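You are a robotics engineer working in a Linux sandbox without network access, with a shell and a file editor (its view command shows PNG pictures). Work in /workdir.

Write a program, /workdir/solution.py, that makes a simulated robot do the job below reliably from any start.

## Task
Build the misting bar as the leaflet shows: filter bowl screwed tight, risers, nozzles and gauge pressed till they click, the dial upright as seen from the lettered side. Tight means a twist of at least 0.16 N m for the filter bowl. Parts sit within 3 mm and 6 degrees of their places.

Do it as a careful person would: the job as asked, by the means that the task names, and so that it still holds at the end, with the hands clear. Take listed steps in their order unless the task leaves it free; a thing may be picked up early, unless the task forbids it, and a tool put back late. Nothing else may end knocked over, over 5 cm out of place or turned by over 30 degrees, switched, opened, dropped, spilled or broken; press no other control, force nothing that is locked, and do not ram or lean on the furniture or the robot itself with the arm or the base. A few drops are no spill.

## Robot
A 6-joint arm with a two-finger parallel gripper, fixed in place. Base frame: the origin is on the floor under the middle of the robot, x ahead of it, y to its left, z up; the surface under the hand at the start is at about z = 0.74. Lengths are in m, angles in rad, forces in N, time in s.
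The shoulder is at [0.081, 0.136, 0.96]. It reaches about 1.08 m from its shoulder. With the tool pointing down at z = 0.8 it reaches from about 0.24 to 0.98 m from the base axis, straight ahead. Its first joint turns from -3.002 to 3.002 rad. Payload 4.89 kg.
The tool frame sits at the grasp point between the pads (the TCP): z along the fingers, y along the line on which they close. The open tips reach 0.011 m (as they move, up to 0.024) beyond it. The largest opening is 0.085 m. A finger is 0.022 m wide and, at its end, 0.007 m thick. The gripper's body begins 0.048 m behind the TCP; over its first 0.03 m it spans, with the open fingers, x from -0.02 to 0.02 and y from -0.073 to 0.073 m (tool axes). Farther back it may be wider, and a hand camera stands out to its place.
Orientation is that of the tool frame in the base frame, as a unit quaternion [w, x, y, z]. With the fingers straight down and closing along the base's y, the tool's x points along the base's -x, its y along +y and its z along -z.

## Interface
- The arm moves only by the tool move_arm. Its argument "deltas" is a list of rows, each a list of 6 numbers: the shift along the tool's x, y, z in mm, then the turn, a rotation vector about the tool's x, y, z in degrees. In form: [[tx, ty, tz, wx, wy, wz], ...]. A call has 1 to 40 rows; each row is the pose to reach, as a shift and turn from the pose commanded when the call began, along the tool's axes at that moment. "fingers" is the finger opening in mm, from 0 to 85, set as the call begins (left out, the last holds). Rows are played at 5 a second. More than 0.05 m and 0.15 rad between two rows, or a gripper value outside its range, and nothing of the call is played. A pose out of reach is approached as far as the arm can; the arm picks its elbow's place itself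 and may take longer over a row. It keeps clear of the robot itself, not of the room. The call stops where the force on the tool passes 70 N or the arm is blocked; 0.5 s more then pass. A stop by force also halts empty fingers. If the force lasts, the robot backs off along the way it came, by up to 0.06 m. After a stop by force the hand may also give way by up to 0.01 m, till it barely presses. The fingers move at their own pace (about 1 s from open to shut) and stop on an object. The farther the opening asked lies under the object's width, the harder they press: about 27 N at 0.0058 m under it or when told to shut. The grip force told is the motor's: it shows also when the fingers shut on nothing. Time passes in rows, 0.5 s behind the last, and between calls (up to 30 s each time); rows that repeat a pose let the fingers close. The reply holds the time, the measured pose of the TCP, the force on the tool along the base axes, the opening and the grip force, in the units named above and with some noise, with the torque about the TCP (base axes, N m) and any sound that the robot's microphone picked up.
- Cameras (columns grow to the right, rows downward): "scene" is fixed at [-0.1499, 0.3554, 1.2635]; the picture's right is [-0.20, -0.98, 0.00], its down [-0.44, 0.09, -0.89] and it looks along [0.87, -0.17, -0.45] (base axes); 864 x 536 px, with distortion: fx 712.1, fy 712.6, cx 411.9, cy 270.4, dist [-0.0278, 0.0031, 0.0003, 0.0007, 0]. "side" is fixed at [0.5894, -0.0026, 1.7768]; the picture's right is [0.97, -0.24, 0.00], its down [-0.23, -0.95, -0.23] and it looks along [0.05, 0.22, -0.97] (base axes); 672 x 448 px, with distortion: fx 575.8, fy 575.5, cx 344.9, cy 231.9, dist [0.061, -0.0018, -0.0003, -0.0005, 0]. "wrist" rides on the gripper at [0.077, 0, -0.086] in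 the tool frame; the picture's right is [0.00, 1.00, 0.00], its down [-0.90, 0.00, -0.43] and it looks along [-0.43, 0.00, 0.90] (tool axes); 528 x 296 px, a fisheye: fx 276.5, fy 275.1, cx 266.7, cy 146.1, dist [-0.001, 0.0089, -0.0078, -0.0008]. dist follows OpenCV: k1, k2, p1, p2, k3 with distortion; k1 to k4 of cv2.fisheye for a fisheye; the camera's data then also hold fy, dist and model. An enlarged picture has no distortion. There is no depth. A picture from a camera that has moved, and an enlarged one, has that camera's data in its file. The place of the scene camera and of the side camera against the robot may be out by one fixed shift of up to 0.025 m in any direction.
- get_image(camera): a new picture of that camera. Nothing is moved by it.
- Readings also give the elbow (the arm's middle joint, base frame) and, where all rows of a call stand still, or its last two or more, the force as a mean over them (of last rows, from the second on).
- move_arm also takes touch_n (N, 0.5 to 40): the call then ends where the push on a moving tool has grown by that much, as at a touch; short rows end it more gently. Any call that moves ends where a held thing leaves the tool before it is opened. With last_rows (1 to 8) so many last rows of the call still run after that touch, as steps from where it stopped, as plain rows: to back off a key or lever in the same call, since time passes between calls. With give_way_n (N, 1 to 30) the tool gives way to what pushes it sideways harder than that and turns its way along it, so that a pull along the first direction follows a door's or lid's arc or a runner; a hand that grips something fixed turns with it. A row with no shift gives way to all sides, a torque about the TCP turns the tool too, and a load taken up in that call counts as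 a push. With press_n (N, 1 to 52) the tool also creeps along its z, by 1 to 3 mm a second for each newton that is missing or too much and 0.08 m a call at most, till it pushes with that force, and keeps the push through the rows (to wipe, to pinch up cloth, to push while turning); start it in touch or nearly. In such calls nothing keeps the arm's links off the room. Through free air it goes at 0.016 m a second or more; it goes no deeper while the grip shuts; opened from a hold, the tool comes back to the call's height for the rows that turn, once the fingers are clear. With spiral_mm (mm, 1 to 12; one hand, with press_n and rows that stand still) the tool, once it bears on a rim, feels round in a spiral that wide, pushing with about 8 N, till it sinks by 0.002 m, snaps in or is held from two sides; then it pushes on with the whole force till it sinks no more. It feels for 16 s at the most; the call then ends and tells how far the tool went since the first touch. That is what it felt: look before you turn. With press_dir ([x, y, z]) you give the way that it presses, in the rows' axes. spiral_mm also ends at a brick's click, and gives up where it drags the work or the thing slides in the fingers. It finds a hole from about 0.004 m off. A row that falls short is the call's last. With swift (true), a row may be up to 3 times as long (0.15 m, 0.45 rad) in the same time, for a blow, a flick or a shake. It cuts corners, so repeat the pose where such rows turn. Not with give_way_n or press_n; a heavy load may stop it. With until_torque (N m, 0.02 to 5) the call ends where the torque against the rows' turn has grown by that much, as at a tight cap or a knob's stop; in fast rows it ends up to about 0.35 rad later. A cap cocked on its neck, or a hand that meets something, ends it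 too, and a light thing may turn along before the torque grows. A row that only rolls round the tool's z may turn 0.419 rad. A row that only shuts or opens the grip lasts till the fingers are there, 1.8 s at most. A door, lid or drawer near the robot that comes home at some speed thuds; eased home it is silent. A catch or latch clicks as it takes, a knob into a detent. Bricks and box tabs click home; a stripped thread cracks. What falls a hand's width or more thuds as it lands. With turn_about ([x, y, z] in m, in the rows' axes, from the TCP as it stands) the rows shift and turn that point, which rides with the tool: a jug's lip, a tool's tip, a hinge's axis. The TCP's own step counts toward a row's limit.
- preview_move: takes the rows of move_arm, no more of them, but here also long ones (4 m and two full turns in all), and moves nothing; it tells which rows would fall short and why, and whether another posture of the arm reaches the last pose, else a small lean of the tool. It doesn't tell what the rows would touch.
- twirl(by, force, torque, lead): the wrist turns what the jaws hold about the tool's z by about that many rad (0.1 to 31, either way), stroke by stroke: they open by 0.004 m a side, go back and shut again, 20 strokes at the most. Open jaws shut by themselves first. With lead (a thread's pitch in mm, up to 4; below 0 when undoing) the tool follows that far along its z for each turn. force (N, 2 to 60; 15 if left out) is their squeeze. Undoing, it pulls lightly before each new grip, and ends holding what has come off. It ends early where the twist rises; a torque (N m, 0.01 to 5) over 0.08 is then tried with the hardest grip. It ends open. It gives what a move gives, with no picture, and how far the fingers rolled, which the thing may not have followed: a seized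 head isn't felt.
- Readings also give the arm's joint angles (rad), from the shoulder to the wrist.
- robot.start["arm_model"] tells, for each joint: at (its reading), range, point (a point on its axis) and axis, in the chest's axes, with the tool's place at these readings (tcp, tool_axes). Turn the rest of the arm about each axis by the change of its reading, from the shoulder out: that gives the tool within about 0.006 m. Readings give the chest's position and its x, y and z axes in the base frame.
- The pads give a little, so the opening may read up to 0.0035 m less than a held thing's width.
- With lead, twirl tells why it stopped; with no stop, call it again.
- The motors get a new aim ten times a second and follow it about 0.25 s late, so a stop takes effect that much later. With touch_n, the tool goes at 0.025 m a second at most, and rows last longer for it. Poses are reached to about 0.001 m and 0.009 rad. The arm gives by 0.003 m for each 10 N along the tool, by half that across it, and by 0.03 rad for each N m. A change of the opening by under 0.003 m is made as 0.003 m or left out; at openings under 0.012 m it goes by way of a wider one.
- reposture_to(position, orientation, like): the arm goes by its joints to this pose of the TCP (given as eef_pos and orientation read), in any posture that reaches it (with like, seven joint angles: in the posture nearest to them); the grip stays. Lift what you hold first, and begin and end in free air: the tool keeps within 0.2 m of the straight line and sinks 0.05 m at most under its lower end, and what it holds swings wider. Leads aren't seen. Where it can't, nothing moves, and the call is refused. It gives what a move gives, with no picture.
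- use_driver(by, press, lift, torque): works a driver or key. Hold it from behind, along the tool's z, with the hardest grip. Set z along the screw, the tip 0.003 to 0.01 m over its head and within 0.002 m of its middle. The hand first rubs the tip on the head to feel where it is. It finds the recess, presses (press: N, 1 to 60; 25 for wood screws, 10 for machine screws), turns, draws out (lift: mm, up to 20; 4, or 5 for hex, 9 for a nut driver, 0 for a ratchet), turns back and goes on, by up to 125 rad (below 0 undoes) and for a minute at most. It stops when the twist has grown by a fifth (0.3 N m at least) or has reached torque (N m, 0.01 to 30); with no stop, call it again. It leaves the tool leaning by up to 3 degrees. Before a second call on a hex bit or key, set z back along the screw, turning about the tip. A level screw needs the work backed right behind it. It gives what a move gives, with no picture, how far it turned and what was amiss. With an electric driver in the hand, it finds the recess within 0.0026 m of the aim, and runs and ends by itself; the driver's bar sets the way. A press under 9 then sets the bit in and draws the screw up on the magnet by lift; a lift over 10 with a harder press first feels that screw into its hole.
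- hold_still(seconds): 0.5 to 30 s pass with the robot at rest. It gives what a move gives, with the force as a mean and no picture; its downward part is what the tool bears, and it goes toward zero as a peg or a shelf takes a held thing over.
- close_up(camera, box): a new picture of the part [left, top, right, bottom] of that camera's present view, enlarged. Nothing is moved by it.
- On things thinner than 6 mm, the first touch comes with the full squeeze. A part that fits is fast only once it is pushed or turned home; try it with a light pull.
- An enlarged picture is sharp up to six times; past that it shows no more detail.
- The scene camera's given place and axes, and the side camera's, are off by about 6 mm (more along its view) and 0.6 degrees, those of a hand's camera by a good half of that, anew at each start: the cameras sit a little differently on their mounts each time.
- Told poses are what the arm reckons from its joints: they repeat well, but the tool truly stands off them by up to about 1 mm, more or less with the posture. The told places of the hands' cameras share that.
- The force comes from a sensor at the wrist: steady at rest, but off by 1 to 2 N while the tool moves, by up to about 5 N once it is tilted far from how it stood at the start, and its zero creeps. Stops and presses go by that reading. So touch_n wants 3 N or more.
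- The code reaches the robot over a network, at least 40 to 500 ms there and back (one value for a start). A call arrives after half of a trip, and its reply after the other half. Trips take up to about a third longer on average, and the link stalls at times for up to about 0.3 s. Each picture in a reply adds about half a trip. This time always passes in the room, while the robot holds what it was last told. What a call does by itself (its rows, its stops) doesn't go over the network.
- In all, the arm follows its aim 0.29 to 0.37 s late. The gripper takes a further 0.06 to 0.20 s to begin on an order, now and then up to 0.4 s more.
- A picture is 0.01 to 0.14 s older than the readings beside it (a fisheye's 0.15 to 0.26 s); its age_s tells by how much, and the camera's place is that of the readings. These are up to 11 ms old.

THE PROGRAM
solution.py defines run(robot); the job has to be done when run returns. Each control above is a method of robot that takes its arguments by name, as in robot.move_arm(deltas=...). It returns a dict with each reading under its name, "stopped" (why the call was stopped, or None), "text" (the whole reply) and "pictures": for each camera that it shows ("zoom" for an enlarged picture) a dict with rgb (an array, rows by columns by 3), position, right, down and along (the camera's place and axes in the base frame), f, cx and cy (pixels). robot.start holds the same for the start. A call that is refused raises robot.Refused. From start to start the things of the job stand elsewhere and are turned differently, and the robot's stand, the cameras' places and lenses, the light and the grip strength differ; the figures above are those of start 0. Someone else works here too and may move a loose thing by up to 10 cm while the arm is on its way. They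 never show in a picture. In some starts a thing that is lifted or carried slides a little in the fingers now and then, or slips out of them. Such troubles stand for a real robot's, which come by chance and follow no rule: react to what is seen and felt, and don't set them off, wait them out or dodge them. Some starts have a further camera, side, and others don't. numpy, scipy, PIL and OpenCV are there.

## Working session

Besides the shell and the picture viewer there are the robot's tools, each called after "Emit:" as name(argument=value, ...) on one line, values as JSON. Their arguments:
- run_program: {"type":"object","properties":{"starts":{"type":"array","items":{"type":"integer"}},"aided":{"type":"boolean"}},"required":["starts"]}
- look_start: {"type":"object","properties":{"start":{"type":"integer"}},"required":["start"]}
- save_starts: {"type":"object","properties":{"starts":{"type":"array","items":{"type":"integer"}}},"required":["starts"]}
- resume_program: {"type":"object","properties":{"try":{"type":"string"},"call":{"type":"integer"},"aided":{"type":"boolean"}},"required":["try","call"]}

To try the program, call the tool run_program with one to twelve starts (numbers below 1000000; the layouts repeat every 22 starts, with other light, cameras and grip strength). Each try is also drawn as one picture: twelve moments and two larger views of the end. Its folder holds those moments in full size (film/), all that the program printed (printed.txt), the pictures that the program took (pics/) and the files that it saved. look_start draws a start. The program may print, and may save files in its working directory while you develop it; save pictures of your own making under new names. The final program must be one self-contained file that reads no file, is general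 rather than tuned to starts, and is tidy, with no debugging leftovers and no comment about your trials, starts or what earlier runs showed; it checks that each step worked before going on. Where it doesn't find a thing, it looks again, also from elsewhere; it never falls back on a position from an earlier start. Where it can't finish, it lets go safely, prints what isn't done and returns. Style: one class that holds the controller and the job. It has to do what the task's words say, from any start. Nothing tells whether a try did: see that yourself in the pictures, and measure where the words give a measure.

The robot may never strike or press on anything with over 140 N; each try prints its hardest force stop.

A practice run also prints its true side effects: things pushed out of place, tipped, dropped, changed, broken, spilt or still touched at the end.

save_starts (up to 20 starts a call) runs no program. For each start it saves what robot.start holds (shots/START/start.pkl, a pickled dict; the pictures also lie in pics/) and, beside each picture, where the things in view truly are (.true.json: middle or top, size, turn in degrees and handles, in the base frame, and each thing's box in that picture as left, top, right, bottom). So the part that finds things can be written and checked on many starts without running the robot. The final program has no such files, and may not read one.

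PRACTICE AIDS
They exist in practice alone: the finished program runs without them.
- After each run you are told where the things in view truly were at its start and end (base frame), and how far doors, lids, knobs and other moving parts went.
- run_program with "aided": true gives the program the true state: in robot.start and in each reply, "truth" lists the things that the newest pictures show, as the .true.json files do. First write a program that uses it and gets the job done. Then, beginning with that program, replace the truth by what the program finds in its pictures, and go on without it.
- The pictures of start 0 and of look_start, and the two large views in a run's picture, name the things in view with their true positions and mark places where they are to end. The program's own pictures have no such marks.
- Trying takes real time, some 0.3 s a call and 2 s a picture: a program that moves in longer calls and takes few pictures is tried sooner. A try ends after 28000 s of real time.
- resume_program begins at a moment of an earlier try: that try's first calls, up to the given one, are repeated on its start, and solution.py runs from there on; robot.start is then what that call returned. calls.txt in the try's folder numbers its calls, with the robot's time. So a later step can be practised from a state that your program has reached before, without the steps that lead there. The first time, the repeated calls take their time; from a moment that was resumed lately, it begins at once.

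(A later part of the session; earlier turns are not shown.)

```bash
cd /workdir && sed -n 1,480p core.py
```

```text
"""Builds the misting bar of the leaflet with one arm and its hand camera."""
from contextlib import contextmanager
from itertools import product
from types import SimpleNamespace as Record

import cv2
import numpy as np
from scipy import ndimage, stats
from scipy.spatial.transform import Rotation

MM = 0.001
UP = np.array([0.0, 0.0, 1.0])
TABLE_Z = 0.74

# The arm and the hand.
SHOULDER = np.array([0.06, 0.0, 0.96])
UPPER_ARM, FOREARM, WRIST_1, WRIST_2, HAND = 0.425, 0.392, 0.134, 0.100, 0.2421
JOINT_LOW = np.array([-1.85, -0.3, 0.30, -1.0, 0.42, -2.9])
JOINT_HIGH = np.array([2.0, 1.70, 2.50, 4.0, 2.50, 2.9])
LENS = np.array([0.077, 0.0, -0.086])
LENS_AXES = np.array([[0.0, 1.0, 0.0], [-0.9026, 0.0, -0.4304], [-0.4304, 0.0, 0.9026]])
OPEN = 0.085

# Colour classes of pixels, as bits.
WOOD, LIGHT, GREY, DARK, DIM, RED, GREEN, BLUE, YELLOW, ORANGE, FADED = (1 << bit for bit in range(11))
NEUTRAL = LIGHT | GREY | DARK
COLOURS = {"blue": BLUE, "red": RED, "green": GREEN, "yellow": YELLOW}
KIT = ([f"{colour} {kind}" for kind in ("riser", "nozzle") for colour in COLOURS]
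       + ["cartridge", "gauge", "bowl"] + 4 * ["strainer"])


def shape(profile, keys=(), grips=(0,), entry=0.0, clicks=False, pitches=(0,)):
    """A solid of revolution, in mm.

    profile: rows of height, radius and the colours of the band that ends there.
    keys: colours by which it is spotted, each with the height of that patch's middle.
    grips: the heights at which it may be held, the best first. entry: how far it slides onto its seat.
    pitches: the slopes of its axis, in degrees, at which it can lie on the table, the usual one first.
    """
    h, r, paint = np.array(profile, float).T
    stack = np.array([h[:-1], h[1:], np.maximum(r[:-1], r[1:])])[:, np.diff(h) > 0] * MM
    starts = np.flatnonzero(np.diff(stack[2], prepend=0))
    bands = np.array([stack[0, starts], np.r_[stack[0, starts[1:]], stack[1, -1]], stack[2, starts]])
    return Record(h=h * MM, r=r * MM, paint=paint.astype(int), length=h.max() * MM, radius=r.max() * MM, bands=bands,
                  keys=keys, grips=np.array(grips) * MM, girth=2 * np.interp(grips[0], h, r) * MM, entry=entry * MM,
                  clicks=clicks, pitches=np.radians(pitches))


def riser(length, colour):
    return shape([(0, 0, 0), (0, 2.7, colour), (2, 4, colour), (14, 4, colour), (14, 7, colour), (length, 7, colour),
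                  (length, 4.5, colour), (length, 0, 0)], [(colour, length / 2 + 7)],
                 [length - 14, length / 2 + 7, 26], 14, True)


def nozzle(colour):
    return shape([(0, 0, 0), (0, 9.3, colour | DARK), (0, 10.8, colour), (22.8, 10.8, colour), (27.6, 4, colour),
                  (27.6, 3.3, 0), (30.2, 3.3, YELLOW | DIM), (30.2, 0, YELLOW | DIM)],
                 [(colour, 12)], [12], 20, True, (0, -44))


SHAPES = {
    "cartridge": shape([(0, 0, 0), (0, 7, NEUTRAL), (0, 12, NEUTRAL), (6, 12, ORANGE), (20, 12, GREY | DIM),
                        (26, 12, ORANGE), (40, 12, GREY | DIM), (46, 12, ORANGE), (46, 7, NEUTRAL), (46, 0, NEUTRAL)],
                       [(ORANGE, 23), (NEUTRAL, 46)], [34], 14),
    "bowl": shape([(0, 0, 0), (0, 22.3, NEUTRAL), (17, 22.3, DARK), (17, 20.5, DARK), (61, 20.5, LIGHT | GREY),
                   (66, 16, LIGHT | GREY), (66, 0, LIGHT | GREY)], [(NEUTRAL, 32), (DARK, 9)], [46], 56, False, (-2,)),
    "gauge": shape([(0, 0, 0), (0, 3, 0), (1.5, 4, 0), (14, 4, YELLOW | DIM), (14, 7, 0), (22, 7, YELLOW | DIM),
                    (22, 20, DARK | GREY), (41, 20, DARK | GREY | DIM), (42, 18.2, 0), (42, 0, LIGHT | GREY)],
                   [(NEUTRAL, 31), (LIGHT, 42), (YELLOW, 15)], [32], 14, True, (0, 38)),
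    "strainer": shape([(0, 0, 0), (0, 2.4, NEUTRAL | DIM), (1, 3.2, 0), (15, 3.2, NEUTRAL | DIM | FADED),
                       (15, 6, LIGHT | GREY | FADED), (24, 6, LIGHT | GREY | FADED), (24, 0, LIGHT)],
                      [(LIGHT, 21)], [19.5], 15, False, (0, 12)),
    "blue riser": riser(99, BLUE), "red riser": riser(69, RED),
    "green riser": riser(114, GREEN), "yellow riser": riser(84, YELLOW),
    **{name + " nozzle": nozzle(colour) for name, colour in COLOURS.items()},
    "port": shape([(0, 0, 0), (0, 9.2, 0), (16, 9.2, YELLOW), (16, 0, YELLOW)]),
    "spigot": shape([(0, 0, 0), (0, 16.8, 0), (9, 16.8, DARK), (9, 4.9, DARK), (21, 4.9, DARK), (24, 3, DARK),
                     (24, 0, DARK)]),
}

# The manifold in its own frame: x runs to the spigot, the lettered side faces -y.
PORTS = np.array([-152.5, -97.5, -42.5, 12.5, 70.5]) * MM
SPIGOT, BAR_TOP = 134.5 * MM, 36 * MM
BODY = np.array([[(-182.5, -45, 0), (167.5, 45, 8)], [(-176.5, -21, 0), (161.5, 21, 36)],
                 [(160, -6, 17), (182.5, 6, 29)]]) * MM
RACKS, RACK_TOP, STEM = [(252, 40), (180, 40)], 23 * MM, 14 * MM

# The map of the bench, in the frame that the manifold had when it was first measured.
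MAP_CORNER, MAP_SIZE, CELL = np.array([-0.66, -0.45]), np.array([1.2, 0.9]), 3 * MM
MAP_X, MAP_Y = (corner + CELL * np.arange(round(side / CELL)) for corner, side in zip(MAP_CORNER, MAP_SIZE))
CLUTTER_TOP, LEAFLET_SLOPE = 0.3, 1.9

# Views of the survey: the spot looked at, the lean of the line of sight, and the roll of the wrist.
SURVEY = [((0.0, 0.0), (0.0, -0.5), 0.0), ((0.22, 0.05), (0.1, 0.1), 1.5), ((0.22, -0.05), (-0.6, 0.1), 1.5),
          ((0.2, 0.0), (-0.1, -0.7), 0.0), ((0.0, -0.1), (0.0, 0.4), -1.5), ((0.0, 0.05), (-0.1, 0.0), -1.5),
          ((-0.1, -0.05), (0.6, -0.1), 0.0), ((-0.3, 0.0), (0.1, -0.7), 1.5), ((-0.3, 0.1), (0.0, 0.0), 1.5),
          ((-0.3, -0.1), (0.0, 0.4), 0.0), ((-0.25, -0.05), (-0.6, 0.0), 0.0)]

# The leaflet's steps, each with its parts, their places along the manifold and their heights over it.
RISERS = sorted((SHAPES[f"{colour} riser"].length + 2 * MM, colour, x) for colour, x in zip(COLOURS, PORTS))
STEPS = [[("cartridge", SPIGOT, 10 * MM)], [("bowl", SPIGOT, 0.0)], [("gauge", PORTS[4], 2 * MM)],
         [(f"{colour} riser", x, 2 * MM) for _, colour, x in RISERS],
         [("strainer", x, top - 15 * MM) for top, _, x in RISERS],
         [(f"{colour} nozzle", x, top - 11 * MM) for top, colour, x in RISERS]]
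NEEDLE = np.radians(225)
THREAD_DEPTH, THREAD_ANGLE, TIGHT = 6 * MM, 6 * np.pi, 0.2
HOVER, LIFT = 0.06, 0.035
AZIMUTHS = np.radians(np.arange(0, 360, 15))


def unit(v):
    return v / np.linalg.norm(v, axis=-1, keepdims=True)


def dot(a, b):
    return np.sum(a * b, axis=-1)


def turn(rotation_vector):
    return Rotation.from_rotvec(rotation_vector).as_matrix()


def heading(angle):
    return np.stack([np.cos(angle), np.sin(angle), np.zeros_like(angle)], -1)


def across(axis):
    """Two unit vectors at right angles to the axis and to each other."""
    first = unit(np.cross(axis, UP if abs(axis[2]) < 0.9 else [1.0, 0.0, 0.0]))
    return first, np.cross(axis, first)


def piece(name, foot, axis=UP):
    """A part in a pose: its foot is the end that goes down when it is fitted."""
    return Record(name=name, shape=SHAPES[name], foot=foot, axis=axis, seated=False, score=0.0)


def middle(part):
    return part.foot + part.axis * part.shape.length / 2


def underside(part):
    """The height of the part's lowest point."""
    low, high, radius = part.shape.bands
    rims = np.minimum(low * part.axis[2], high * part.axis[2]) - radius * np.hypot(*part.axis[:2])
    return part.foot[2] + rims.min()


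def nearest(part, point):
    """The point of the part's axis that lies nearest to the given one."""
    return part.foot + part.axis * ((point - part.foot) @ part.axis)


def outside(excess):
    """Signed distance to a box, from how far each coordinate lies beyond its faces."""
    return np.linalg.norm(np.maximum(excess, 0), axis=-1) + np.minimum(excess.max(axis=-1), 0)


class Assembler:
    def __init__(self, robot):
        self.robot = robot
        self.lens = robot.start["pictures"]["wrist"]
        self.mount = np.zeros(6)
        self.origin, self.axes = TABLE_Z * UP, np.eye(3)
        self.bar, self.disturbed, self.screwed = Record(origin=self.origin, axes=self.axes), False, 0.0
        self.steps = [[piece(name, self.bench(x, 0, BAR_TOP + z)) for name, x, z in step] for step in STEPS]
        self.table_end, self.table_front = 0.25, -0.2
        self.clutter, self.distances = None, None
        self.held, self.grip, self.clicked = None, None, False
        self.wood, self.tare = None, np.zeros(6)
        self.last_seen, self.empty_spots, self.stops, self.dead_ends = None, [], [], []
        self.body, self.fittings, self.racks, self.parts = [], [], [], []
        self.note(robot.start)
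        self.aim = self.p, self.R

    # ---- kinematics ----

    @staticmethod
    def links(q):
        """Joint positions and the tool pose for rows of joint angles."""
        out, left = heading(q[:, 0]), heading(q[:, 0] + np.pi / 2)

        def lean(angle):
            return np.sin(angle)[:, None] * out + np.cos(angle)[:, None] * UP

        pitch = q[:, 1] + q[:, 2] - q[:, 3]
        elbow = SHOULDER + UPPER_ARM * lean(q[:, 1])
        wrist0 = elbow + FOREARM * lean(q[:, 1] + q[:, 2])
        wrist1 = wrist0 + WRIST_1 * left
        ahead = lean(pitch + np.pi / 2)
        wrist2 = wrist1 + WRIST_2 * ahead
        z = np.cos(q[:, 4:5]) * left + np.sin(q[:, 4:5]) * lean(pitch + np.pi)
        x = -np.cos(q[:, 5:]) * ahead - np.sin(q[:, 5:]) * np.cross(z, ahead)
        return Record(left=left, ahead=ahead, elbow=elbow, wrist0=wrist0, wrist1=wrist1, wrist2=wrist2,
                      p=wrist2 + HAND * z, R=np.stack([x, np.cross(z, x), z], -1))

    @staticmethod
    def joints(p, R):
        """Joint angles for rows of tool poses; NaN where the arm cannot reach."""
        x, z = R[:, :, 0], R[:, :, 2]
        wrist = p - HAND * z - SHOULDER
        with np.errstate(invalid="ignore"):
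            pan = np.arctan2(wrist[:, 1], wrist[:, 0]) - np.arcsin(WRIST_1 / np.hypot(wrist[:, 0], wrist[:, 1]))
            pan = (pan + np.pi) % (2 * np.pi) - np.pi
            out, left = heading(pan), heading(pan + np.pi / 2)
            pitch = np.arctan2(-dot(z, out), -z[:, 2])
            ahead = np.cos(pitch)[:, None] * out - np.sin(pitch)[:, None] * UP
            wrist = wrist - WRIST_2 * ahead
            far, high = dot(wrist, out), wrist[:, 2]
            bend = np.arccos((far ** 2 + high ** 2 - UPPER_ARM ** 2 - FOREARM ** 2) / (2 * UPPER_ARM * FOREARM))
            lift = np.arctan2(far, high) - np.arctan2(FOREARM * np.sin(bend), UPPER_ARM + FOREARM * np.cos(bend))
            roll = np.arctan2(-dot(x, np.cross(z, ahead)), -dot(x, ahead))
            return np.stack([pan, lift, bend, lift + bend - pitch, np.arccos(dot(z, left)), roll], -1)

    @staticmethod
    def tip(width):
        """How far the fingertips reach beyond the TCP at this opening."""
        return 0.024 - 0.057 * (1 - np.cos(np.arcsin(width / 0.114 - 0.103)))

    # ---- collisions ----

    def hand_spheres(self, width):
        """The hand as rows of x, y, z and radius in the tool frame."""
        finger = [(x, y, 0, 0) for x in (-11, 0, 11) for y in (0, 7.5)] + [(x, 0, -6, 0) for x in (-11, 11)]
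        finger += [(x, 4, z, 4) for x in (-7, 0, 7) for z in (-4, -12, -20, -29)]
        finger += [(x, y, z, r) for x in (-6, 6) for y, z, r in ((9, -11, 5), (9, -20, 6), (9, -30, 6), (11, -42, 9),
                                                                 (21, -52, 10))]
        finger = np.array(finger) * MM + [0, width / 2, self.tip(width), 0]
        knuckle = np.array([0, 0.046 + 0.008 * np.sqrt(width / OPEN), -0.078, 0.018])
        side = np.vstack([finger, knuckle, (knuckle + finger[-1] * [0, 1, 1, 1.6]) / 2])
        body = np.array([(0, 0, -75, 30), (0, 0, -105, 43), (0, 0, -135, 43), (83, 0, -99, 26), (55, 0, -115, 18),
                         (-50, 0, -110, 27)]) * MM
        return np.vstack([side, side * [1, -1, 1, 1], body])

    def solids(self, points, skip=(), reach=0.002):
        """Distance from points to the manifold, the racks and the parts, up to the given reach."""
        flat = points.reshape(-1, 3)
        x, y, z = columns = np.ascontiguousarray(flat.T)
        gap = np.full(len(flat), reach)
        things = self.body + self.racks + [part for part in self.fittings + self.parts
                                           if not any(part is other for other in skip)]
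        if not len(flat) or not things:
            return gap.reshape(points.shape[:-1])
        centres, halves = np.array([(thing.middle, np.abs(thing.axes) @ thing.half) if hasattr(thing, "half") else (
            middle(thing), np.abs(thing.axis) * thing.shape.length / 2 + thing.shape.radius)
            for thing in things]).transpose(1, 0, 2)
        lows, highs = centres - halves - reach, centres + halves + reach
        for k in np.flatnonzero(np.all((lows < columns.max(axis=1)) & (highs > columns.min(axis=1)), axis=1)):
            thing, low, high = things[k], lows[k], highs[k]
            close = np.flatnonzero((z < high[2]) & (x > low[0]) & (x < high[0]) & (y > low[1]) & (y < high[1]))
            if len(close):
                gap[close] = np.minimum(gap[close], self.gap_to(thing, flat[close]))
        return gap.reshape(points.shape[:-1])

    @staticmethod
    def gap_to(thing, points):
        """Distance from points to a box, or to a part, which is taken as a stack of cylinders."""
        if hasattr(thing, "half"):
            return outside(np.abs((points - thing.middle) @ thing.axes) - thing.half)
        offset = points - thing.foot
        height = offset @ thing.axis
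        aside = np.sqrt(np.maximum(dot(offset, offset) - height ** 2, 0))
        gap = np.inf
        for low, high, radius in thing.shape.bands.T:
            beyond, beside = np.maximum(low - height, height - high), aside - radius
            gap = np.minimum(gap, np.where((beyond > 0) & (beside > 0), np.hypot(beyond, beside),
                                           np.maximum(beyond, beside)))
        return gap

    def room(self, points):
        """Distance from points to the wall at the table's end and to the other things that stand on the table."""
        local = (points - self.origin) @ self.axes
        gap = self.table_end - local[..., 0]
        if self.distances is None:
            return np.minimum(gap, local[..., 2] - CLUTTER_TOP + 0.02)
        index = (local - np.r_[MAP_CORNER, 0])[..., ::-1] / (2 * CELL)
        cell = np.clip(np.rint(index), 0, np.array(self.distances.shape) - 1).astype(int)
        beyond = np.linalg.norm(index - cell, axis=-1) * 2 * CELL
        mapped = self.distances[cell[..., 0], cell[..., 1], cell[..., 2]]
        return np.minimum(gap, np.where(beyond > 2 * CELL, np.hypot(mapped, beyond), mapped))

    def clearance(self, q, width, skip=(), reach=0.03, laden=False):
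        """Least gap between the robot, with what it holds if laden, and its surroundings, for rows of joint angles.

        The table's height is known so well that a gap to it counts for more than it measures.
        """
        gap = np.full(len(q), -1.0)
        valid = np.all(np.isfinite(q), axis=1)
        arm = self.links(q[valid])
        hand = self.hand_spheres(width)
        if laden:
            skin = self.samples(piece(self.held.name, self.grip.foot, self.grip.axis), LENS)[::3, :3]
            hand = np.vstack([hand, np.column_stack([skin, np.full(len(skin), MM)])])
        centres = [arm.elbow, arm.elbow + 0.14 * arm.left, (arm.elbow + arm.wrist0) / 2,
                   arm.wrist0 - 0.02 * arm.left, arm.wrist0 + 0.06 * arm.left, arm.wrist1 - 0.015 * arm.ahead,
                   arm.wrist2 - 0.015 * arm.R[:, :, 2], arm.wrist2 + 0.06 * arm.R[:, :, 2]]
        radii = np.r_[hand[:, 3], 0.085, 0.085, 0.06, 0.07, 0.06, 0.07, 0.07, 0.05]
        points = np.concatenate([arm.p[:, None] + hand[:, :3] @ arm.R.transpose(0, 2, 1), np.stack(centres, 1)], 1)
        gaps = np.minimum(self.room(points) - radii - 0.004, 2.5 * (points[..., 2] - TABLE_Z - radii))
        for group in (radii <= 0.01, radii > 0.01):
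            near = self.solids(points[:, group], skip, reach + radii[group].max()) - radii[group]
            gaps[:, group] = np.minimum(gaps[:, group], near)
        gap[valid] = np.minimum(gaps.min(axis=1), reach)
        return gap

    def postures(self, p, R):
        """Like joints, but also NaN outside the joint ranges that keep the arm off its own body."""
        q = self.joints(p, R)
        q[~np.all((q > JOINT_LOW) & (q < JOINT_HIGH), axis=1) | (q[:, 1] < self.least_lift(q[:, 0]))] = np.nan
        return q

    @staticmethod
    def least_lift(pan):
        """How far back the upper arm may lean, at this angle of the first joint, without meeting the body."""
        return 0.4 * pan - 0.7

    # ---- moving ----

    def call(self, control, **arguments):
        try:
            return getattr(self.robot, control)(**arguments)
        except self.robot.Refused as refusal:
            raise RuntimeError(f"the robot refused: {refusal}") from refusal

    def note(self, reply):
        self.p = np.array(reply["eef_pos"], float)
        self.R = Rotation.from_quat(np.roll(reply["orientation"], -1)).as_matrix()
        self.q = np.delete(reply["joint angles"], 2)
        self.width = float(np.clip(reply["gripper_width"], 0, OPEN))
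        self.load = np.r_[reply["force"], reply["torque"]] - self.tare
        self.clicked |= "snap" in str(reply.get("heard")) or "click" in str(reply.get("heard"))
        if self.held:
            self.held.foot, self.held.axis = self.p + self.R @ self.grip.foot, self.R @ self.grip.axis
        return reply

    def play(self, p, R, **options):
        """Sends rows of tool poses to the arm; True if they were played to their end.

        Rows count from the pose last commanded, which is estimated from what was asked and what was reached.
        """
        for first in range(0, len(p), 40):
            asked_p, asked_R = p[first:first + 40], R[first:first + 40]
            shifts = (asked_p - self.aim[0]) @ self.aim[1] / MM
            turns = Rotation.from_matrix(self.aim[1].T @ asked_R).as_rotvec(degrees=True)
            reply = self.note(self.call("move_arm", deltas=np.hstack([shifts, turns]).tolist(), **options))
            short = reply["stopped"] or any(key.startswith("out of reach") for key in reply)
            lost = short or "press_n" in options or np.linalg.norm(self.p - asked_p[-1]) > 0.002
            self.aim = self.blend(asked_p[-1], asked_R[-1], self.p, self.R, 1.0 if lost else 0.3)
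            if self.held and (self.width < 0.003 or "left the" in str(reply["stopped"])):
                self.forget(self.held)
                raise RuntimeError("it slipped out of the fingers")
            if short:
                return False
        return True

    @staticmethod
    def blend(p0, R0, p1, R1, share):
        """The poses at this share of the way from one pose to another."""
        return p0 + share * (p1 - p0), turn(share * Rotation.from_matrix(R1 @ R0.T).as_rotvec()) @ R0

    def line(self, p, R, step):
        """Poses along the straight line from the present one, without that."""
        swing = Rotation.from_matrix(R @ self.aim[1].T).magnitude()
        count = int(max(np.linalg.norm(p - self.aim[0]) / step, swing / 0.1)) + 1
        return self.blend(*self.aim, p, R, np.arange(1, count + 1)[:, None] / count)

    def follow(self, path, **options):
        """Plays a finely sampled joint path in as few rows as the arm accepts, and lets the arm settle."""
        arm = self.links(path)
        rows, (p, R), stride = [], self.aim, 0.028 if self.held else 0.044
        for k in range(1, len(path)):
            if np.linalg.norm(arm.p[k] - p) > stride or np.trace(R.T @ arm.R[k]) < 1 + 2 * np.cos(0.135):
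                rows.append(k - 1)
                p, R = arm.p[k - 1], arm.R[k - 1]
        rows += [len(path) - 1] * 2
        return self.play(arm.p[rows], arm.R[rows], **options)

    @staticmethod
    def between(stops):
        """A joint path through the given postures."""
        legs = [np.linspace(a, b, int(np.abs(b - a) @ [1, 1, 1, 0.5, 0.5, 0.5] / 0.012) + 2)
                for a, b in zip(stops, stops[1:])]
        return np.vstack(legs)

    def raised(self, q, rise):
        """Postures that lift the tool from q, drawing it in where the arm would not reach."""
        arm = self.links(q[None])
        share = np.linspace(0, 1, 5)[1:, None]
        for pull in (0.0, 0.4, 1.0, -0.4):
            way = UP + pull * unit((SHOULDER - arm.p[0]) * [1, 1, 0])
            stops = self.postures(arm.p + share * rise * way, np.repeat(arm.R, len(share), 0))
            if np.all(np.isfinite(stops)):
                return list(stops)
        return []

    def routes(self, start, goal):
        """Joint paths between two postures, from the lowest to the highest."""
        levels = self.links(np.array([start, goal])).p[:, 2] - TABLE_Z
        heights = np.array([0, 0.06, 0.09, 0.12, 0.16, 0.2, 0.24] if self.held else [0, 0.12, 0.2])
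        rises = np.maximum(heights[:, None] - levels, 0)
        pairs = set(product(*rises.T)) if self.held else set(map(tuple, rises))
        pairs = [(*pair, False) for pair in sorted(pairs, key=lambda pair: np.sum((levels + pair) ** 2))]
        pairs += [(*np.maximum(height - levels, 0), tuck) for tuck in (False, True) for height in (0.28, 0.38)]
        for up, down, tuck in pairs:
            tucked = [np.array([q[0], max(self.least_lift(q[0]), -0.1), 1.8, 1.9, np.pi / 2, q[5]])
                      for q in (start, goal) if tuck]
            yield self.between([start] + self.raised(start, up) + tucked + self.raised(goal, down)[::-1] + [goal])

    def route(self, goal, width):
        """The lowest joint path to a posture that keeps clear of everything known, or the best there is; or None."""
        def worth(gap):
            return gap - 0.7 * np.maximum(gap - 0.005, 0)

        start = self.joints(self.p[None], self.R[None])[0]
        best, best_path = -0.012, None
        for path in self.routes(start if np.all(np.isfinite(start)) else self.q, goal):
            gaps = self.clearance(path[::2], width, [self.held], laden=bool(self.held))
            p = self.links(path[::2]).p
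            wanted = np.minimum(gaps[0] + 0.2 * np.linalg.norm(p - p[0], axis=1),
                                gaps[-1] + 0.2 * np.linalg.norm(p - p[-1], axis=1))
            spare = np.min(worth(gaps) - worth(np.minimum(wanted, 0.02 if self.held else 0.03)))
            spare -= 0.006 * sum(np.abs(path - stop).max(axis=1).min() < 0.05 for stop in self.stops)
            if spare > best:
                best, best_path = spare, path
            if spare > -0.001:
                break
        return best_path

    def travel(self, goal, width):
        """Takes the arm to a posture and empty fingers to an opening; True if it got there.

        Where either end is cramped, it goes with the narrower opening. Where the arm is stopped, it goes a little way
        back, and later paths avoid that posture.
        """
        width = self.width if self.held else width
        if self.clearance(goal[None], width, [self.held])[0] < -0.001:
            return False
        wide, narrow = max(width, self.width), min(width, self.width)
        cramped = wide - narrow > 0.003 and self.clearance(np.array([self.q, goal]), wide).min() < 0.003
        if cramped and width < self.width:
            self.wait(fingers=width / MM)
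        path = self.route(goal, narrow if cramped else wide)
        if path is None:
            return False
        if self.follow(path, **({} if self.held or cramped else {"fingers": width / MM})):
            return self.wait(fingers=width / MM) if cramped and width > narrow else True
        self.stops.append(self.q)
        self.follow(self.between([self.q, *path[np.abs(path - self.q).sum(axis=1).argmin()::-1][:25]]))
        return False

    # ---- pictures ----

    def develop(self, shot, wood=None):
        """Turns a camera's reply into a picture with colour classes, which are taken relative to the table top."""
        logs = np.log(cv2.GaussianBlur(shot["rgb"].astype(np.float32), (0, 0), 0.7) + 12)
        tint, light = logs[..., :2] - logs[..., 1:], logs.mean(axis=2)
        if wood is None:
            bright = tint[light >= np.percentile(light, 35)]
            warmth = bright.sum(axis=1)
            wood = np.median(bright[warmth >= np.percentile(warmth, [12, 97]).mean()], axis=0)
        u, v = np.moveaxis(tint - wood.astype(np.float32), 2, 0)
        woody = (np.abs(u - 0.02) < 0.08) & (np.abs(v - 0.03) < 0.13)
        light = light - np.percentile(light[woody] if woody.mean() > 0.03 else light, 60)
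        pale = (np.abs(u + 0.13) < 0.13) & (np.abs(v + 0.25) < 0.15)
        # Upright faces are darker and warmer than level ones, being lit by the table.
        shaded, greenness = (light < -0.35) & (light > -1.3), v - 1.9 * u
        classes = sum(bit * test.astype(np.uint16) for bit, test in (
            (WOOD, woody & (light > -0.8)), (DIM, (np.abs(u) < 0.17) & (np.abs(v) < 0.25) & (light < -0.3)),
            (LIGHT, pale & (light > -0.15)), (GREY, pale & (light > -0.9) & (light < 0.1)),
            (DARK, (np.abs(u + 0.08) < 0.2) & (np.abs(v + 0.12) < 0.25) & (light < -0.7)),
            (FADED, woody & (u + v < -0.06) & (light < 0)), (RED, (u > 0.2) & (v < 0.5 * u - 0.08)),
            (GREEN, (u < -0.18) & (v > -0.1) | shaded & (u < -0.03) & (v > 0.05) & (greenness > 0.25)),
            (BLUE, (v < -0.38) & (u + v < -0.56) | shaded & (v < -0.2) & (u < 0.1) & (greenness < -0.13)),
            (YELLOW, (v > 0.28) & (u > -0.18) & (u < 0.4 * v + 0.03)),
            (ORANGE, (u > 0.15) & (v > 0.5 * u - 0.17) & (v < 2.2 * u))))
        left, _, right = np.linalg.svd([shot["right"], shot["down"], shot["along"]])
        return Record(position=np.array(shot["position"]), axes=left @ right, f=shot["f"], wood=wood,
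                      centre=np.array([shot["cx"], shot["cy"]]), classes=classes.astype(np.uint16),
                      tones=np.dstack([0.6 * light, u, v]), near=np.full(u.shape, np.inf, np.float32), blurred={})
```

```bash
cd /workdir && sed -n 480,900p core.py
```

```text
    def mask_hand(self, picture):
        """Notes how far from the lens the hand is in each pixel that it covers."""
        spheres = self.hand_spheres(self.width)
        spheres = spheres[spheres[:, 2] > -0.07]
        eye, axes = self.camera(picture)
        seen = (self.p + spheres[:, :3] @ self.R.T - eye) @ axes.T
        for k in np.argsort(-seen[:, 2]):
            pixel = seen[k, :2] / seen[k, 2] * picture.f + picture.centre
            size = (spheres[k, 3] + 0.001) * picture.f * np.linalg.norm(seen[k]) / seen[k, 2] ** 2
            cv2.circle(picture.near, tuple(pixel.astype(int).tolist()), int(size), float(seen[k, 2]), -1)

    def camera(self, picture, mount=None):
        """Where the lens was and how it was turned, corrected for the way it sits on its mount."""
        mount = self.mount if mount is None else mount
        return picture.position + mount[:3] @ picture.axes, turn(mount[3:]) @ picture.axes

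    def project(self, picture, points, mount=None):
        eye, axes = self.camera(picture, mount)
        seen = (points - eye) @ axes.T
        depth = np.maximum(seen[..., 2], 0.001)
        return seen[..., :2] / depth[..., None] * picture.f + picture.centre, depth

    def rays(self, picture, pixels):
        eye, axes = self.camera(picture)
        flat = (pixels - picture.centre) / picture.f
        return eye, unit(np.column_stack([flat, np.ones(len(flat))]) @ axes)

    def lookup(self, picture, points, layer):
        """A layer's values where the points appear, and whether they are in view and not behind the hand."""
        pixels, depth = self.project(picture, points)
        size = np.array(layer.shape[1::-1]) - 1
        column, row = np.moveaxis(np.clip(np.rint(pixels), 0, size).astype(int), -1, 0)
        inside = np.all((pixels >= 0) & (pixels <= size), axis=-1)
        return layer[row, column], inside & (depth < picture.near[row, column] + 0.002)

    def covered(self, picture, boxes, parts):
        """The pixels in which these things appear, with a margin."""
        corners = np.mgrid[-1:2:2, -1:2:2, -1:2:2].reshape(3, -1).T
        hulls = [box.middle + corners * box.half @ box.axes.T for box in boxes]
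        hulls += [self.samples(part, picture.position)[:, :3] for part in parts]
        mask = np.zeros(picture.near.shape, np.uint8)
        for pixels, depth in (self.project(picture, points) for points in hulls):
            if depth.min() > 0.05:
                outline = cv2.convexHull(pixels.astype(np.int32))
                cv2.polylines(cv2.fillConvexPoly(mask, outline, 1), [outline], True, 1, 9)
        return mask > 0

    def blobs(self, picture, paint):
        """Middles and areas, in pixels, of the patches of the given colours; dark ones are parted from the manifold."""
        mask = (picture.classes & paint > 0) & np.isinf(picture.near)
        mask = (mask & ~self.covered(picture, self.body, []) if paint & DARK else mask).astype(np.uint8)
        if paint == ORANGE:
            mask = cv2.morphologyEx(mask, cv2.MORPH_CLOSE, np.ones((int(picture.f / 25),) * 2))
        _, _, sizes, middles = cv2.connectedComponentsWithStats(cv2.morphologyEx(mask, cv2.MORPH_OPEN, np.ones((3, 3))))
        return middles[1:], sizes[1:, cv2.CC_STAT_AREA]

    # ---- fitting shapes to pictures ----

    @staticmethod
    def depth_in(part, points):
        """How far points lie inside the part, across its axis; negative outside."""
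        offset = points - part.foot
        height = offset @ part.axis
        wall = np.interp(height, part.shape.h + np.arange(len(part.shape.h)) * 1e-9, part.shape.r, -1, -1)
        return wall - np.linalg.norm(offset - height[..., None] * part.axis, axis=-1)

    @staticmethod
    def samples(part, eye):
        """Rows of a point, a contour direction and a colour: the part's rims, its outlines from the eye, its skin."""
        h, r, paint = part.shape.h, part.shape.r, part.shape.paint
        rise = (eye - part.foot) @ part.axis
        toward = eye - part.foot - rise * part.axis
        far = np.linalg.norm(toward) + 1e-9
        toward, aside = toward / far, np.cross(part.axis, toward / far)
        rows = []

        def add(height, radius, angle, sweep=0.0, climb=0.0, flare=0.0, colour=0):
            height, radius, angle = (v.reshape(-1, 1) for v in np.broadcast_arrays(height, radius, angle))
            out = np.cos(angle) * toward + np.sin(angle) * aside
            run = sweep * (np.cos(angle) * aside - np.sin(angle) * toward) + climb * part.axis + flare * out
            rows.append(np.hstack([part.foot + height * part.axis + radius * out, run, colour + 0 * angle]))

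        for k in range(len(h) - 1):
            band, flare = h[k + 1] - h[k], r[k + 1] - r[k]
            if r[k] > 0:
                add(h[k], r[k], np.linspace(0, 2 * np.pi, int(np.clip(r[k] / MM * 4, 12, 48)), endpoint=False), 1.0)
            cosine = (r[k] + flare / max(band, 1e-9) * (rise - h[k])) / far
            if band > 2.5 * MM and abs(cosine) < 1:
                share = np.linspace(0, 1, int(min(band / MM / 1.5, 24)) + 2)[1:-1, None]
                add(h[k] + share * band, r[k] + share * flare, np.arccos(cosine) * np.array([-1, 1]), 0, band, flare)
            if paint[k + 1] and np.hypot(band, flare) > 2.5 * MM:
                share = np.linspace(0, 1, int(np.hypot(band, flare) / MM / 8) + 3)[1:-1, None]
                spread = np.linspace(-1, 1, 5) * (0.8 if band > abs(flare) else 2.5)
                add(h[k] + share * band, r[k] + share * flare, spread, colour=paint[k + 1])
        return np.vstack(rows)

    def skin(self, part):
        """Points all over the part's surface."""
        return self.samples(part, middle(part) + UP)[:, :3]

    def sketch(self, parts, picture):
        """What the picture should show of the parts: contour points with their normals, and coloured skin points."""
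        eye, visible = self.camera(picture)[0], []
        for part in parts:
            rows = self.samples(part, eye)
            rows = rows[self.lookup(picture, rows[:, :3], picture.near)[1]]
            sight = rows[:, None, :3] + unit(eye - rows[:, None, :3]) * np.geomspace(0.5 * MM, 0.1, 20)[:, None]
            seen = np.all(self.depth_in(part, sight) < 0.1 * MM, axis=1)
            seen[seen] = np.all(self.solids(sight[seen, 5:], parts) > -0.7 * MM, axis=1)
            seen &= rows[:, 2] > TABLE_Z - 2.5 * MM
            visible.append(rows[seen])
        rows = np.vstack(visible)
        rim, skin = rows[rows[:, 6] == 0], rows[rows[:, 6] > 0]
        if len(rim) < 12:
            return None
        pixels, depth = self.project(picture, rim[:, :3])
        along = unit(self.project(picture, rim[:, :3] + MM * unit(rim[:, 3:6]))[0] - pixels + 1e-9)
        return Record(points=rim[:, :3], pixels=pixels, along=along, normal=along[:, ::-1] * [1, -1],
                      scale=np.mean(depth) / picture.f, skin=self.project(picture, skin[:, :3])[0],
                      paint=skin[:, 6].astype(np.uint16))

    @staticmethod
    def read(layer, pixels, how=cv2.INTER_LINEAR):
        return cv2.remap(layer, pixels.astype(np.float32), None, how, borderMode=cv2.BORDER_REPLICATE)

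    def align(self, picture, sketch, slack):
        """The shift, in pixels and within the slack, at which the sketch suits the picture best, and how well."""
        step = max(int(round(0.8 * MM / sketch.scale)), 1)
        if step not in picture.blurred:
            picture.blurred[step] = cv2.GaussianBlur(picture.tones, (0, 0), 0.5 * step)
        count = int(slack / sketch.scale / step)
        shifts = step * np.mgrid[-count:count + 1, -count:count + 1].reshape(2, -1).T
        spots, stride = sketch.pixels[::2, None] + shifts, step * sketch.normal[::2, None]
        contrast = self.read(picture.blurred[step], spots + stride) - self.read(picture.blurred[step], spots - stride)
        edges = np.tanh(np.linalg.norm(contrast, axis=2) / 0.15).mean(axis=0)
        colours = 0.5
        if len(sketch.skin):
            classes = self.read(picture.classes, sketch.skin[:, None] + shifts, cv2.INTER_NEAREST)
            colours = np.mean(classes & sketch.paint[:, None] > 0, axis=0)
        score = edges * (0.2 + 0.8 * colours)
        return shifts[np.argmax(score)], score.max()

    def edges(self, picture, sketch, shift, reach):
        """For each contour point, the pixel of the nearest strong edge and that edge's weight."""
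        window = max(reach / sketch.scale, 1.5)
        steps = np.arange(-int(2 * window) - 6, int(2 * window) + 7) / 2
        spots = (sketch.pixels + shift)[:, None] + steps[:, None] * sketch.normal[:, None]
        strip = sum(self.read(picture.tones, spots + aside * sketch.along[:, None]) for aside in (-1.5, 0, 1.5)) / 3
        slope = np.linalg.norm(ndimage.gaussian_filter1d(strip, 1.6, axis=1, order=1), axis=2)
        before, here, after, steps = slope[:, :-2], slope[:, 1:-1], slope[:, 2:], steps[1:-1]
        peaks = (here >= np.maximum(before, after)) & (np.abs(steps) <= window)
        merit = peaks * np.sqrt(here) * np.exp(-0.5 * (steps / window) ** 2)
        best = np.arange(len(merit)), np.argmax(merit, axis=1)
        fine = (after[best] - before[best]) / np.maximum(4 * here[best] - 2 * before[best] - 2 * after[best], 1e-6)
        offset = steps[best[1]] + np.clip(fine, -0.5, 0.5) / 2
        weight = np.clip(here[best] * max(0.4 * MM / sketch.scale, 1) / 0.012 - 0.3, 0, 1) * peaks[best]
        return sketch.pixels + shift + offset[:, None] * sketch.normal, weight

    def fit(self, parts, pictures, spread, slack, frame=np.eye(3), mount_spread=(), pivot=None):
        """Moves the parts as one until their contours lie on the pictures' edges; returns how well they then suit.

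        spread holds the expected error of three shifts and three turns along the frame's axes. With mount_spread, the
        camera's mount is adjusted too.
        """
        pivot = np.mean([middle(part) for part in parts], axis=0) if pivot is None else pivot
        scale = np.r_[spread, mount_spread]
        total = np.zeros(len(scale))

        def moved(points, change):
            return pivot + frame @ change[:3] + (points - pivot) @ turn(frame @ change[3:6]).T

        for free, reach in ((slack, 2 * MM), (slack / 3, 1.5 * MM), (0, 1.2 * MM), (0, 0.8 * MM), (0, 0.6 * MM)):
            misses, slopes, weights = [], [], []
            for picture in pictures:
                sketch = self.sketch(parts, picture)
                if sketch is None:
                    continue
                found, weight = self.edges(picture, sketch, self.align(picture, sketch, free)[0] if free else 0, reach)
                noise = np.hypot(0.15 * MM / sketch.scale, 0.3)
                trials = np.array([dot(self.project(picture, moved(sketch.points, change), self.mount + np.resize(
                    change[6:], 6))[0] - found, sketch.normal) / noise
                    for change in np.vstack([0 * scale, 1e-5 * np.eye(len(scale))])])
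                misses.append(trials[0])
                slopes.append((trials[1:] - trials[0]).T / 1e-5 * scale)
                weights.append(weight * min(25 / len(weight), 1))
            if not misses:
                return 0.0
            miss, slope, weight = map(np.concatenate, (misses, slopes, weights))
            step = np.zeros(len(scale))
            for limit in (40, 15, 8, 5, 3.5, 3) if free else (4, 3, 2.5, 2.5):
                trust = weight / (1 + ((miss + slope @ step) / limit) ** 2) ** 2
                step = -np.linalg.solve(slope.T * trust @ slope + np.eye(len(scale)), slope.T @ (trust * miss) + total)
            total, step = total + step, step * scale
            for part in parts:
                part.foot, part.axis = moved(part.foot, step), turn(frame @ step[3:6]) @ part.axis
            pivot = pivot + frame @ step[:3]
            self.mount = self.mount + np.resize(step[6:], 6)
        return self.suits(parts, pictures, 0)

    def suits(self, parts, pictures, slack):
        """How well the parts, as they are placed, suit the pictures that show them: from 0 to 1."""
        sketches = [(picture, self.sketch(parts, picture)) for picture in pictures]
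        scores = [(self.align(picture, sketch, slack)[1], len(sketch.points)) for picture, sketch in sketches if sketch]
        return sum(score * count for score, count in scores) / (sum(count for _, count in scores) + 10)

    def photo(self, target, radius):
        """An enlarged picture from the hand camera that shows a ball about the target."""
        seen = LENS_AXES @ ((target - self.p) @ self.R - LENS)
        aside = np.hypot(seen[0], seen[1]) + 1e-9
        centre = seen[:2] / aside * np.arctan2(aside, seen[2]) * self.lens["f"] + [self.lens["cx"], self.lens["cy"]]
        size = np.array(self.lens["rgb"].shape[1::-1])
        half = max(np.arctan2(radius, np.linalg.norm(seen)) * self.lens["f"], 40)
        centre = np.clip(centre, 10, size - 10)
        box = np.r_[np.maximum(centre - half, 0), np.minimum(centre + half, size)]
        shot = self.call("close_up", camera="wrist", box=[int(v) for v in box])["pictures"]["zoom"]
        picture = self.develop(shot, self.wood)
        self.mask_hand(picture)
        return picture

    def viewpoint(self, target, distance, direction, roll=None):
        """Moves the camera to look at the target from as near the given direction as it can."""
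        grid = np.meshgrid(np.radians([0, 15, 30, 45]), np.radians(np.arange(0, 360, 30)),
                           np.radians(np.arange(0, 360, 30)), [1.0, 1.2])
        tilt, azimuth, yaw, stretch = (g.ravel() for g in grid)
        R = turn(tilt[:, None] * heading(azimuth)) @ turn(yaw[:, None] * UP) @ np.diag([-1.0, 1.0, -1.0])
        sight = R @ unit(np.array([-0.3, 0.0, 1.0]))
        q = self.postures(target - distance * stretch[:, None] * sight - R @ LENS, R)
        cost = np.arccos(np.clip(-sight @ unit(direction), -1, 1)) + (stretch - 1) + 0.03 * np.abs(q - self.q).sum(1)
        if roll is not None:
            cost += 0.3 * np.abs(q[:, 5] - roll)
        cost[self.clearance(q, OPEN) < 0.016] = np.inf
        return any(np.isfinite(cost[k]) and self.travel(q[k], OPEN) for k in np.argsort(cost)[:3])

    def sidestep(self, distance, width):
        """Moves the hand a little up and aside, for a second view; True if it did."""
        shifts = np.array([(0, 1, 0), (0, -1, 0), (1, 0, 0), (-1, 0, 0)]) @ self.R.T * [1, 1, 0] * distance + 0.02 * UP
        q = self.postures(self.p + shifts, np.repeat(self.R[None], len(shifts), 0))
        best = np.argmax(self.clearance(q, width, [self.held], 0.015, bool(self.held)) - 0.0001 * np.arange(len(q)))
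        return np.all(np.isfinite(q[best])) and self.travel(q[best], width)

    # ---- finding the bench ----

    def bench(self, x, y, z=0.0):
        """A point of the bench's frame in the base frame."""
        return self.origin + np.stack(np.broadcast_arrays(x, y, z), -1) @ self.axes.T

    def spot_manifold(self, picture):
        """Looks for the row of brass ports on its grey plate; returns a score from 0 to 1, the origin and the axes."""
        eye, rays = self.rays(picture, np.argwhere(picture.classes & YELLOW)[:, ::-1])
        rays = rays[rays[:, 2] < -0.1]
        if not len(rays):
            return 0.0, self.origin, self.axes
        brass = eye + rays * (TABLE_Z + BAR_TOP + 0.010 - eye[2]) / rays[:, 2:]
        brass = np.unique(np.round(brass / 0.006), axis=0) * [0.006, 0.006, 0] + TABLE_Z * UP
        brass = brass[::len(brass) // 500 + 1]
        angles = np.radians(np.arange(0, 360, 2))
        origins = brass[:, None, None] - PORTS[:, None, None] * heading(angles)
        origins, angles = origins.reshape(-1, 3), np.resize(angles, origins.size // 3)
        scores = np.ones(len(origins))
        for paint, floor, marks in (
                (NEUTRAL, 0.1, [(x, y, 0.008) for x in np.linspace(-0.175, 0.16, 4) for y in (-0.038, 0.038)]),
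                (WOOD, 0.2, [(x, y, 0.0) for x in np.linspace(-0.175, 0.16, 8) for y in (-0.057, 0.057)]),
                (YELLOW, 0.3, [(x + side, side, 0.046) for x in PORTS for side in (-0.005, 0.005)]),
                (DARK, 0.2, [(SPIGOT + x, y, 0.042) for x in (-0.008, 0.008) for y in (-0.008, 0.008)]),
                (WOOD, 0.4, [(x, y, 0.0) for x in (-0.2, -0.22) for y in (-0.035, 0, 0.035)])):
            x, y, z = np.array(marks).T[:, :, None, None]
            points = origins + x * heading(angles) + y * heading(angles + np.pi / 2) + z * UP
            classes, seen = self.lookup(picture, points, picture.classes)
            scores *= floor + (1 - floor) * np.mean(seen & (classes & paint > 0), axis=0)
            best = np.argsort(-scores)[:len(scores) // 4 + 1]
            origins, angles, scores = origins[best], angles[best], scores[best]
        return scores[0], origins[0], turn(angles[0] * UP)

    def flatten(self, picture, layer, height, cell=CELL):
        """A layer of the picture as a map of the bench, for what lies at the given height."""
        eye, axes = self.camera(picture)
        lens = np.array([[picture.f, 0, picture.centre[0]], [0, picture.f, picture.centre[1]], [0, 0, 1]])
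        plane = np.column_stack([cell * self.axes[:, :2], self.bench(*MAP_CORNER, height) - eye])
        size = [round(side / cell) for side in MAP_SIZE]
        return cv2.warpPerspective(layer, lens @ axes @ plane, size, flags=cv2.INTER_NEAREST | cv2.WARP_INVERSE_MAP)

    def place_manifold(self, origin, axes):
        """Takes this as the manifold's pose and moves along all that belongs on it, and the map until that is drawn."""
        for part in sum(self.steps, [part for part in self.parts if part.seated]):
            part.foot = origin + axes @ ((part.foot - self.bar.origin) @ self.bar.axes)
        self.bar = Record(origin=origin, axes=axes)
        self.body = [Record(middle=origin + axes @ (low + high) / 2, half=(high - low) / 2, axes=axes)
                     for low, high in BODY]
        self.fittings = [piece("port", origin + axes @ [x, 0, BAR_TOP]) for x in PORTS]
        self.fittings.append(piece("spigot", origin + axes @ [SPIGOT, 0, BAR_TOP]))
        if self.distances is None:
            self.origin, self.axes = origin, axes

    def register(self, pictures, slack, mount_spread=(), lift=MM):
        """Fits the manifold's pose to the pictures; returns how well it then suits them, with all that is on it."""
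        spread = [slack, slack, lift, 0.0003, 0.0003, 4 * slack]
        self.fit(self.fittings, pictures, spread, slack, mount_spread=mount_spread)
        along = self.fittings[-1].foot - self.fittings[0].foot
        axes = turn(np.arctan2(along[1], along[0]) * UP)
        self.place_manifold(self.fittings[2].foot - axes @ [PORTS[2], 0, BAR_TOP], axes)
        return self.suits(self.fittings + [part for part in self.parts if part.seated], pictures, 0)

    def find_racks(self, pictures):
        """Finds the racks, which lie along the manifold, by their edges and by being redder than the table."""
        sums = 0.0
        for picture in pictures:
            wooden = (picture.classes & WOOD > 0) & np.isinf(picture.near)
            redness = picture.tones[..., 1] - 0.4 * picture.tones[..., 2]
            layers = self.flatten(picture, np.dstack([wooden, redness, picture.tones[..., 0]]), RACK_TOP, MM)
            wooden, redness, light = cv2.split(layers)
            slopes = [np.tanh(np.abs(cv2.Sobel(light, -1, *way, ksize=5)) / 2) for way in ((1, 0), (0, 1))]
            sums = sums + np.dstack([wooden, np.clip(redness / 0.03, 0, 1), *slopes]) * wooden[..., None]
        redness, ends, sides = cv2.split(sums[..., 1:] / np.maximum(sums[..., :1], 2))
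        self.racks = []
        for length, width in RACKS:
            end, side = cv2.blur(ends, (1, width)), cv2.blur(sides, (length, 1))
            score = (cv2.blur(redness, (length, width)) * np.roll(end, length // 2, 1) * np.roll(end, -length // 2, 1)
                     * np.roll(side, width // 2, 0) * np.roll(side, -width // 2, 0))
            row, column = np.unravel_index(score.argmax(), score.shape)
            if score[row, column] > 0.06:
                redness[row - width:row + width, column - length // 2:column + length // 2] = 0
                centre = self.bench(*(MAP_CORNER + MM * np.array([column, row])), RACK_TOP / 2)
                self.racks.append(Record(middle=centre, half=np.r_[length * MM, width * MM, RACK_TOP] / 2,
                                         axes=self.axes))

    # ---- finding the parts ----

    def sightings(self, pictures, paint, form, height):
        """Points where patches of this colour, the size of the shape at this height, are seen from several sides."""
        radius, views = form.bands[2, np.searchsorted(form.bands[0], height) - 1], []
        for picture in pictures:
            middles, areas = self.blobs(picture, paint)
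            eye, rays = self.rays(picture, middles)
            areas = areas * ((eye[2] - self.origin[2]) / picture.f / rays[:, 2]) ** 2 / radius
            keep = (rays[:, 2] < -0.3) & (areas > 0.8 * radius) & (areas < 3 * form.length + 5 * radius)
            if keep.any():
                views.append((eye, rays[keep]))
        if not views:
            return []
        heights = self.origin[2] + np.arange(2, 170, 2) * MM
        points = np.vstack([eye + rays[:, None] * ((heights - eye[2]) / rays[:, 2:])[..., None] for eye, rays in views])
        votes = 0.0
        for eye, rays in views:
            miss = dot(points - eye, points - eye) - ((points - eye) @ rays.T).max(axis=2) ** 2
            votes = votes + np.exp(-miss / (0.002 + 0.1 * form.length) ** 2)
        points, votes = points[np.arange(len(points)), votes.argmax(axis=1)], votes.max(axis=1)
        share = votes / np.maximum(sum(self.lookup(picture, points, picture.near)[1] for picture in pictures), 2)
        found = []
        for k in np.argsort(-votes):
            if votes[k] > 1.4 and share[k] > 0.25 and all(np.linalg.norm(points[k] - p) > 0.015 for p in found):
                found.append(points[k])
        return found

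    def recognise(self, name, point, height, pictures):
        """The part in the pose that suits the pictures best, with this height of its axis near the point."""
        pictures = [picture for picture in pictures if self.lookup(picture, point, picture.near)[1]]

        def best_of(trials, count):
            for trial in trials:
                trial.foot[2] += max(self.origin[2] - underside(trial), 0)
            for few, keep in ((pictures[::len(pictures) // 2 + 1], 8), (pictures, count)):
                trials = sorted(trials, key=lambda trial: -self.suits([trial], few, 0.004))[:keep]
            for trial in trials:
                trial.score = self.fit([trial], pictures, [0.005] * 3 + [0.15] * 3, 0.004)
            return max(trials, key=self.credit)

        standing = [piece(name, np.r_[point[:2], self.origin[2] + z]) for z in (0, RACK_TOP - STEM)]
        standing += [piece(name, point - height * axis, axis) for axis in (UP, -UP)]
        ways = heading(np.radians(np.arange(0, 360, 10 if "riser" in name else 20)))
        lying = [[piece(name, point - height * axis, axis) for axis in np.cos(pitch) * ways + np.sin(pitch) * UP]
                 for pitch in SHAPES[name].pitches]
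        part = max(best_of(standing, 2), best_of(lying[0], 3), key=self.credit)
        for trials in lying[1:] if self.credit(part) < 0.75 else ():
            rival = best_of(trials, 3)
            part = rival if self.credit(rival) > self.credit(part) + 0.1 else part
        if abs(part.axis[2]) < 0.95 and middle(part)[2] > self.origin[2] + part.shape.radius + 0.003:
            way = unit(part.axis * [1, 1, 0])
            leaning = [unit(sign * way + slope * UP) for sign in (1, -1) for slope in (-0.9, -0.5, -0.2, 0.2, 0.5, 0.9)]
            trials = [piece(name, middle(part) - axis * part.shape.length / 2, axis) for axis in leaning]
            part = max(part, best_of(trials, 3), key=self.credit)
        if name == "cartridge" and part.axis[2] < 0:
            part.foot, part.axis = part.foot + part.axis * part.shape.length, -part.axis
        return part

    def credit(self, part):
        """How well a fitted pose suits the pictures; zero if it floats or shares its place with something else."""
        clearance = underside(part) - self.origin[2]
        lowest = part.shape.entry + 0.003 if part.axis[2] > 0.9 else 0.002
        core = part.foot + np.linspace(lowest, part.shape.length - 0.002, 8)[:, None] * part.axis
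        support = self.solids(self.skin(part), [part] + [other for other in self.parts if not other.seated], 0.01).min()
        possible = -0.004 < clearance and min(support, clearance) < 0.006 and self.solids(core, [part]).min() > -0.0005
        return part.score * possible

    def plausible(self, part):
        return self.credit(part) > 0.4

    def promise(self, part):
        """A part's score, less something for each time that a close look at that spot has found nothing."""
        return part.score - 0.2 * sum(np.linalg.norm(middle(part) - spot) < 0.012 for spot in self.empty_spots)

    def find_parts(self, names, pictures):
        """Adds to the known parts those of the given names that the pictures show; a name may come more than once."""
        for name in dict.fromkeys(names):
            found = []
            for paint, height in SHAPES[name].keys:
                for point in self.sightings(pictures, paint, SHAPES[name], height * MM):
                    if sum(self.promise(part) > 0.65 for part in found) >= names.count(name):
                        break
                    taken = any(self.gap_to(part, point) < 0.002 and part.score > 0.6 for part in found)
                    if not taken and self.solids(point) > 0.001 and not self.on_map(self.clutter, point):
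                        found += filter(self.plausible, [self.recognise(name, point, height * MM, pictures)])
            found.sort(key=self.promise, reverse=True)
            for _ in range(names.count(name)):
                found = [part for part in found if self.plausible(part)]
                self.parts, found = self.parts + found[:1], found[1:]

    # ---- mapping what else is in the way ----

    def on_map(self, layer, points):
        cells = np.rint((((points - self.origin) @ self.axes)[..., :2] - MAP_CORNER) / CELL).astype(int)
```

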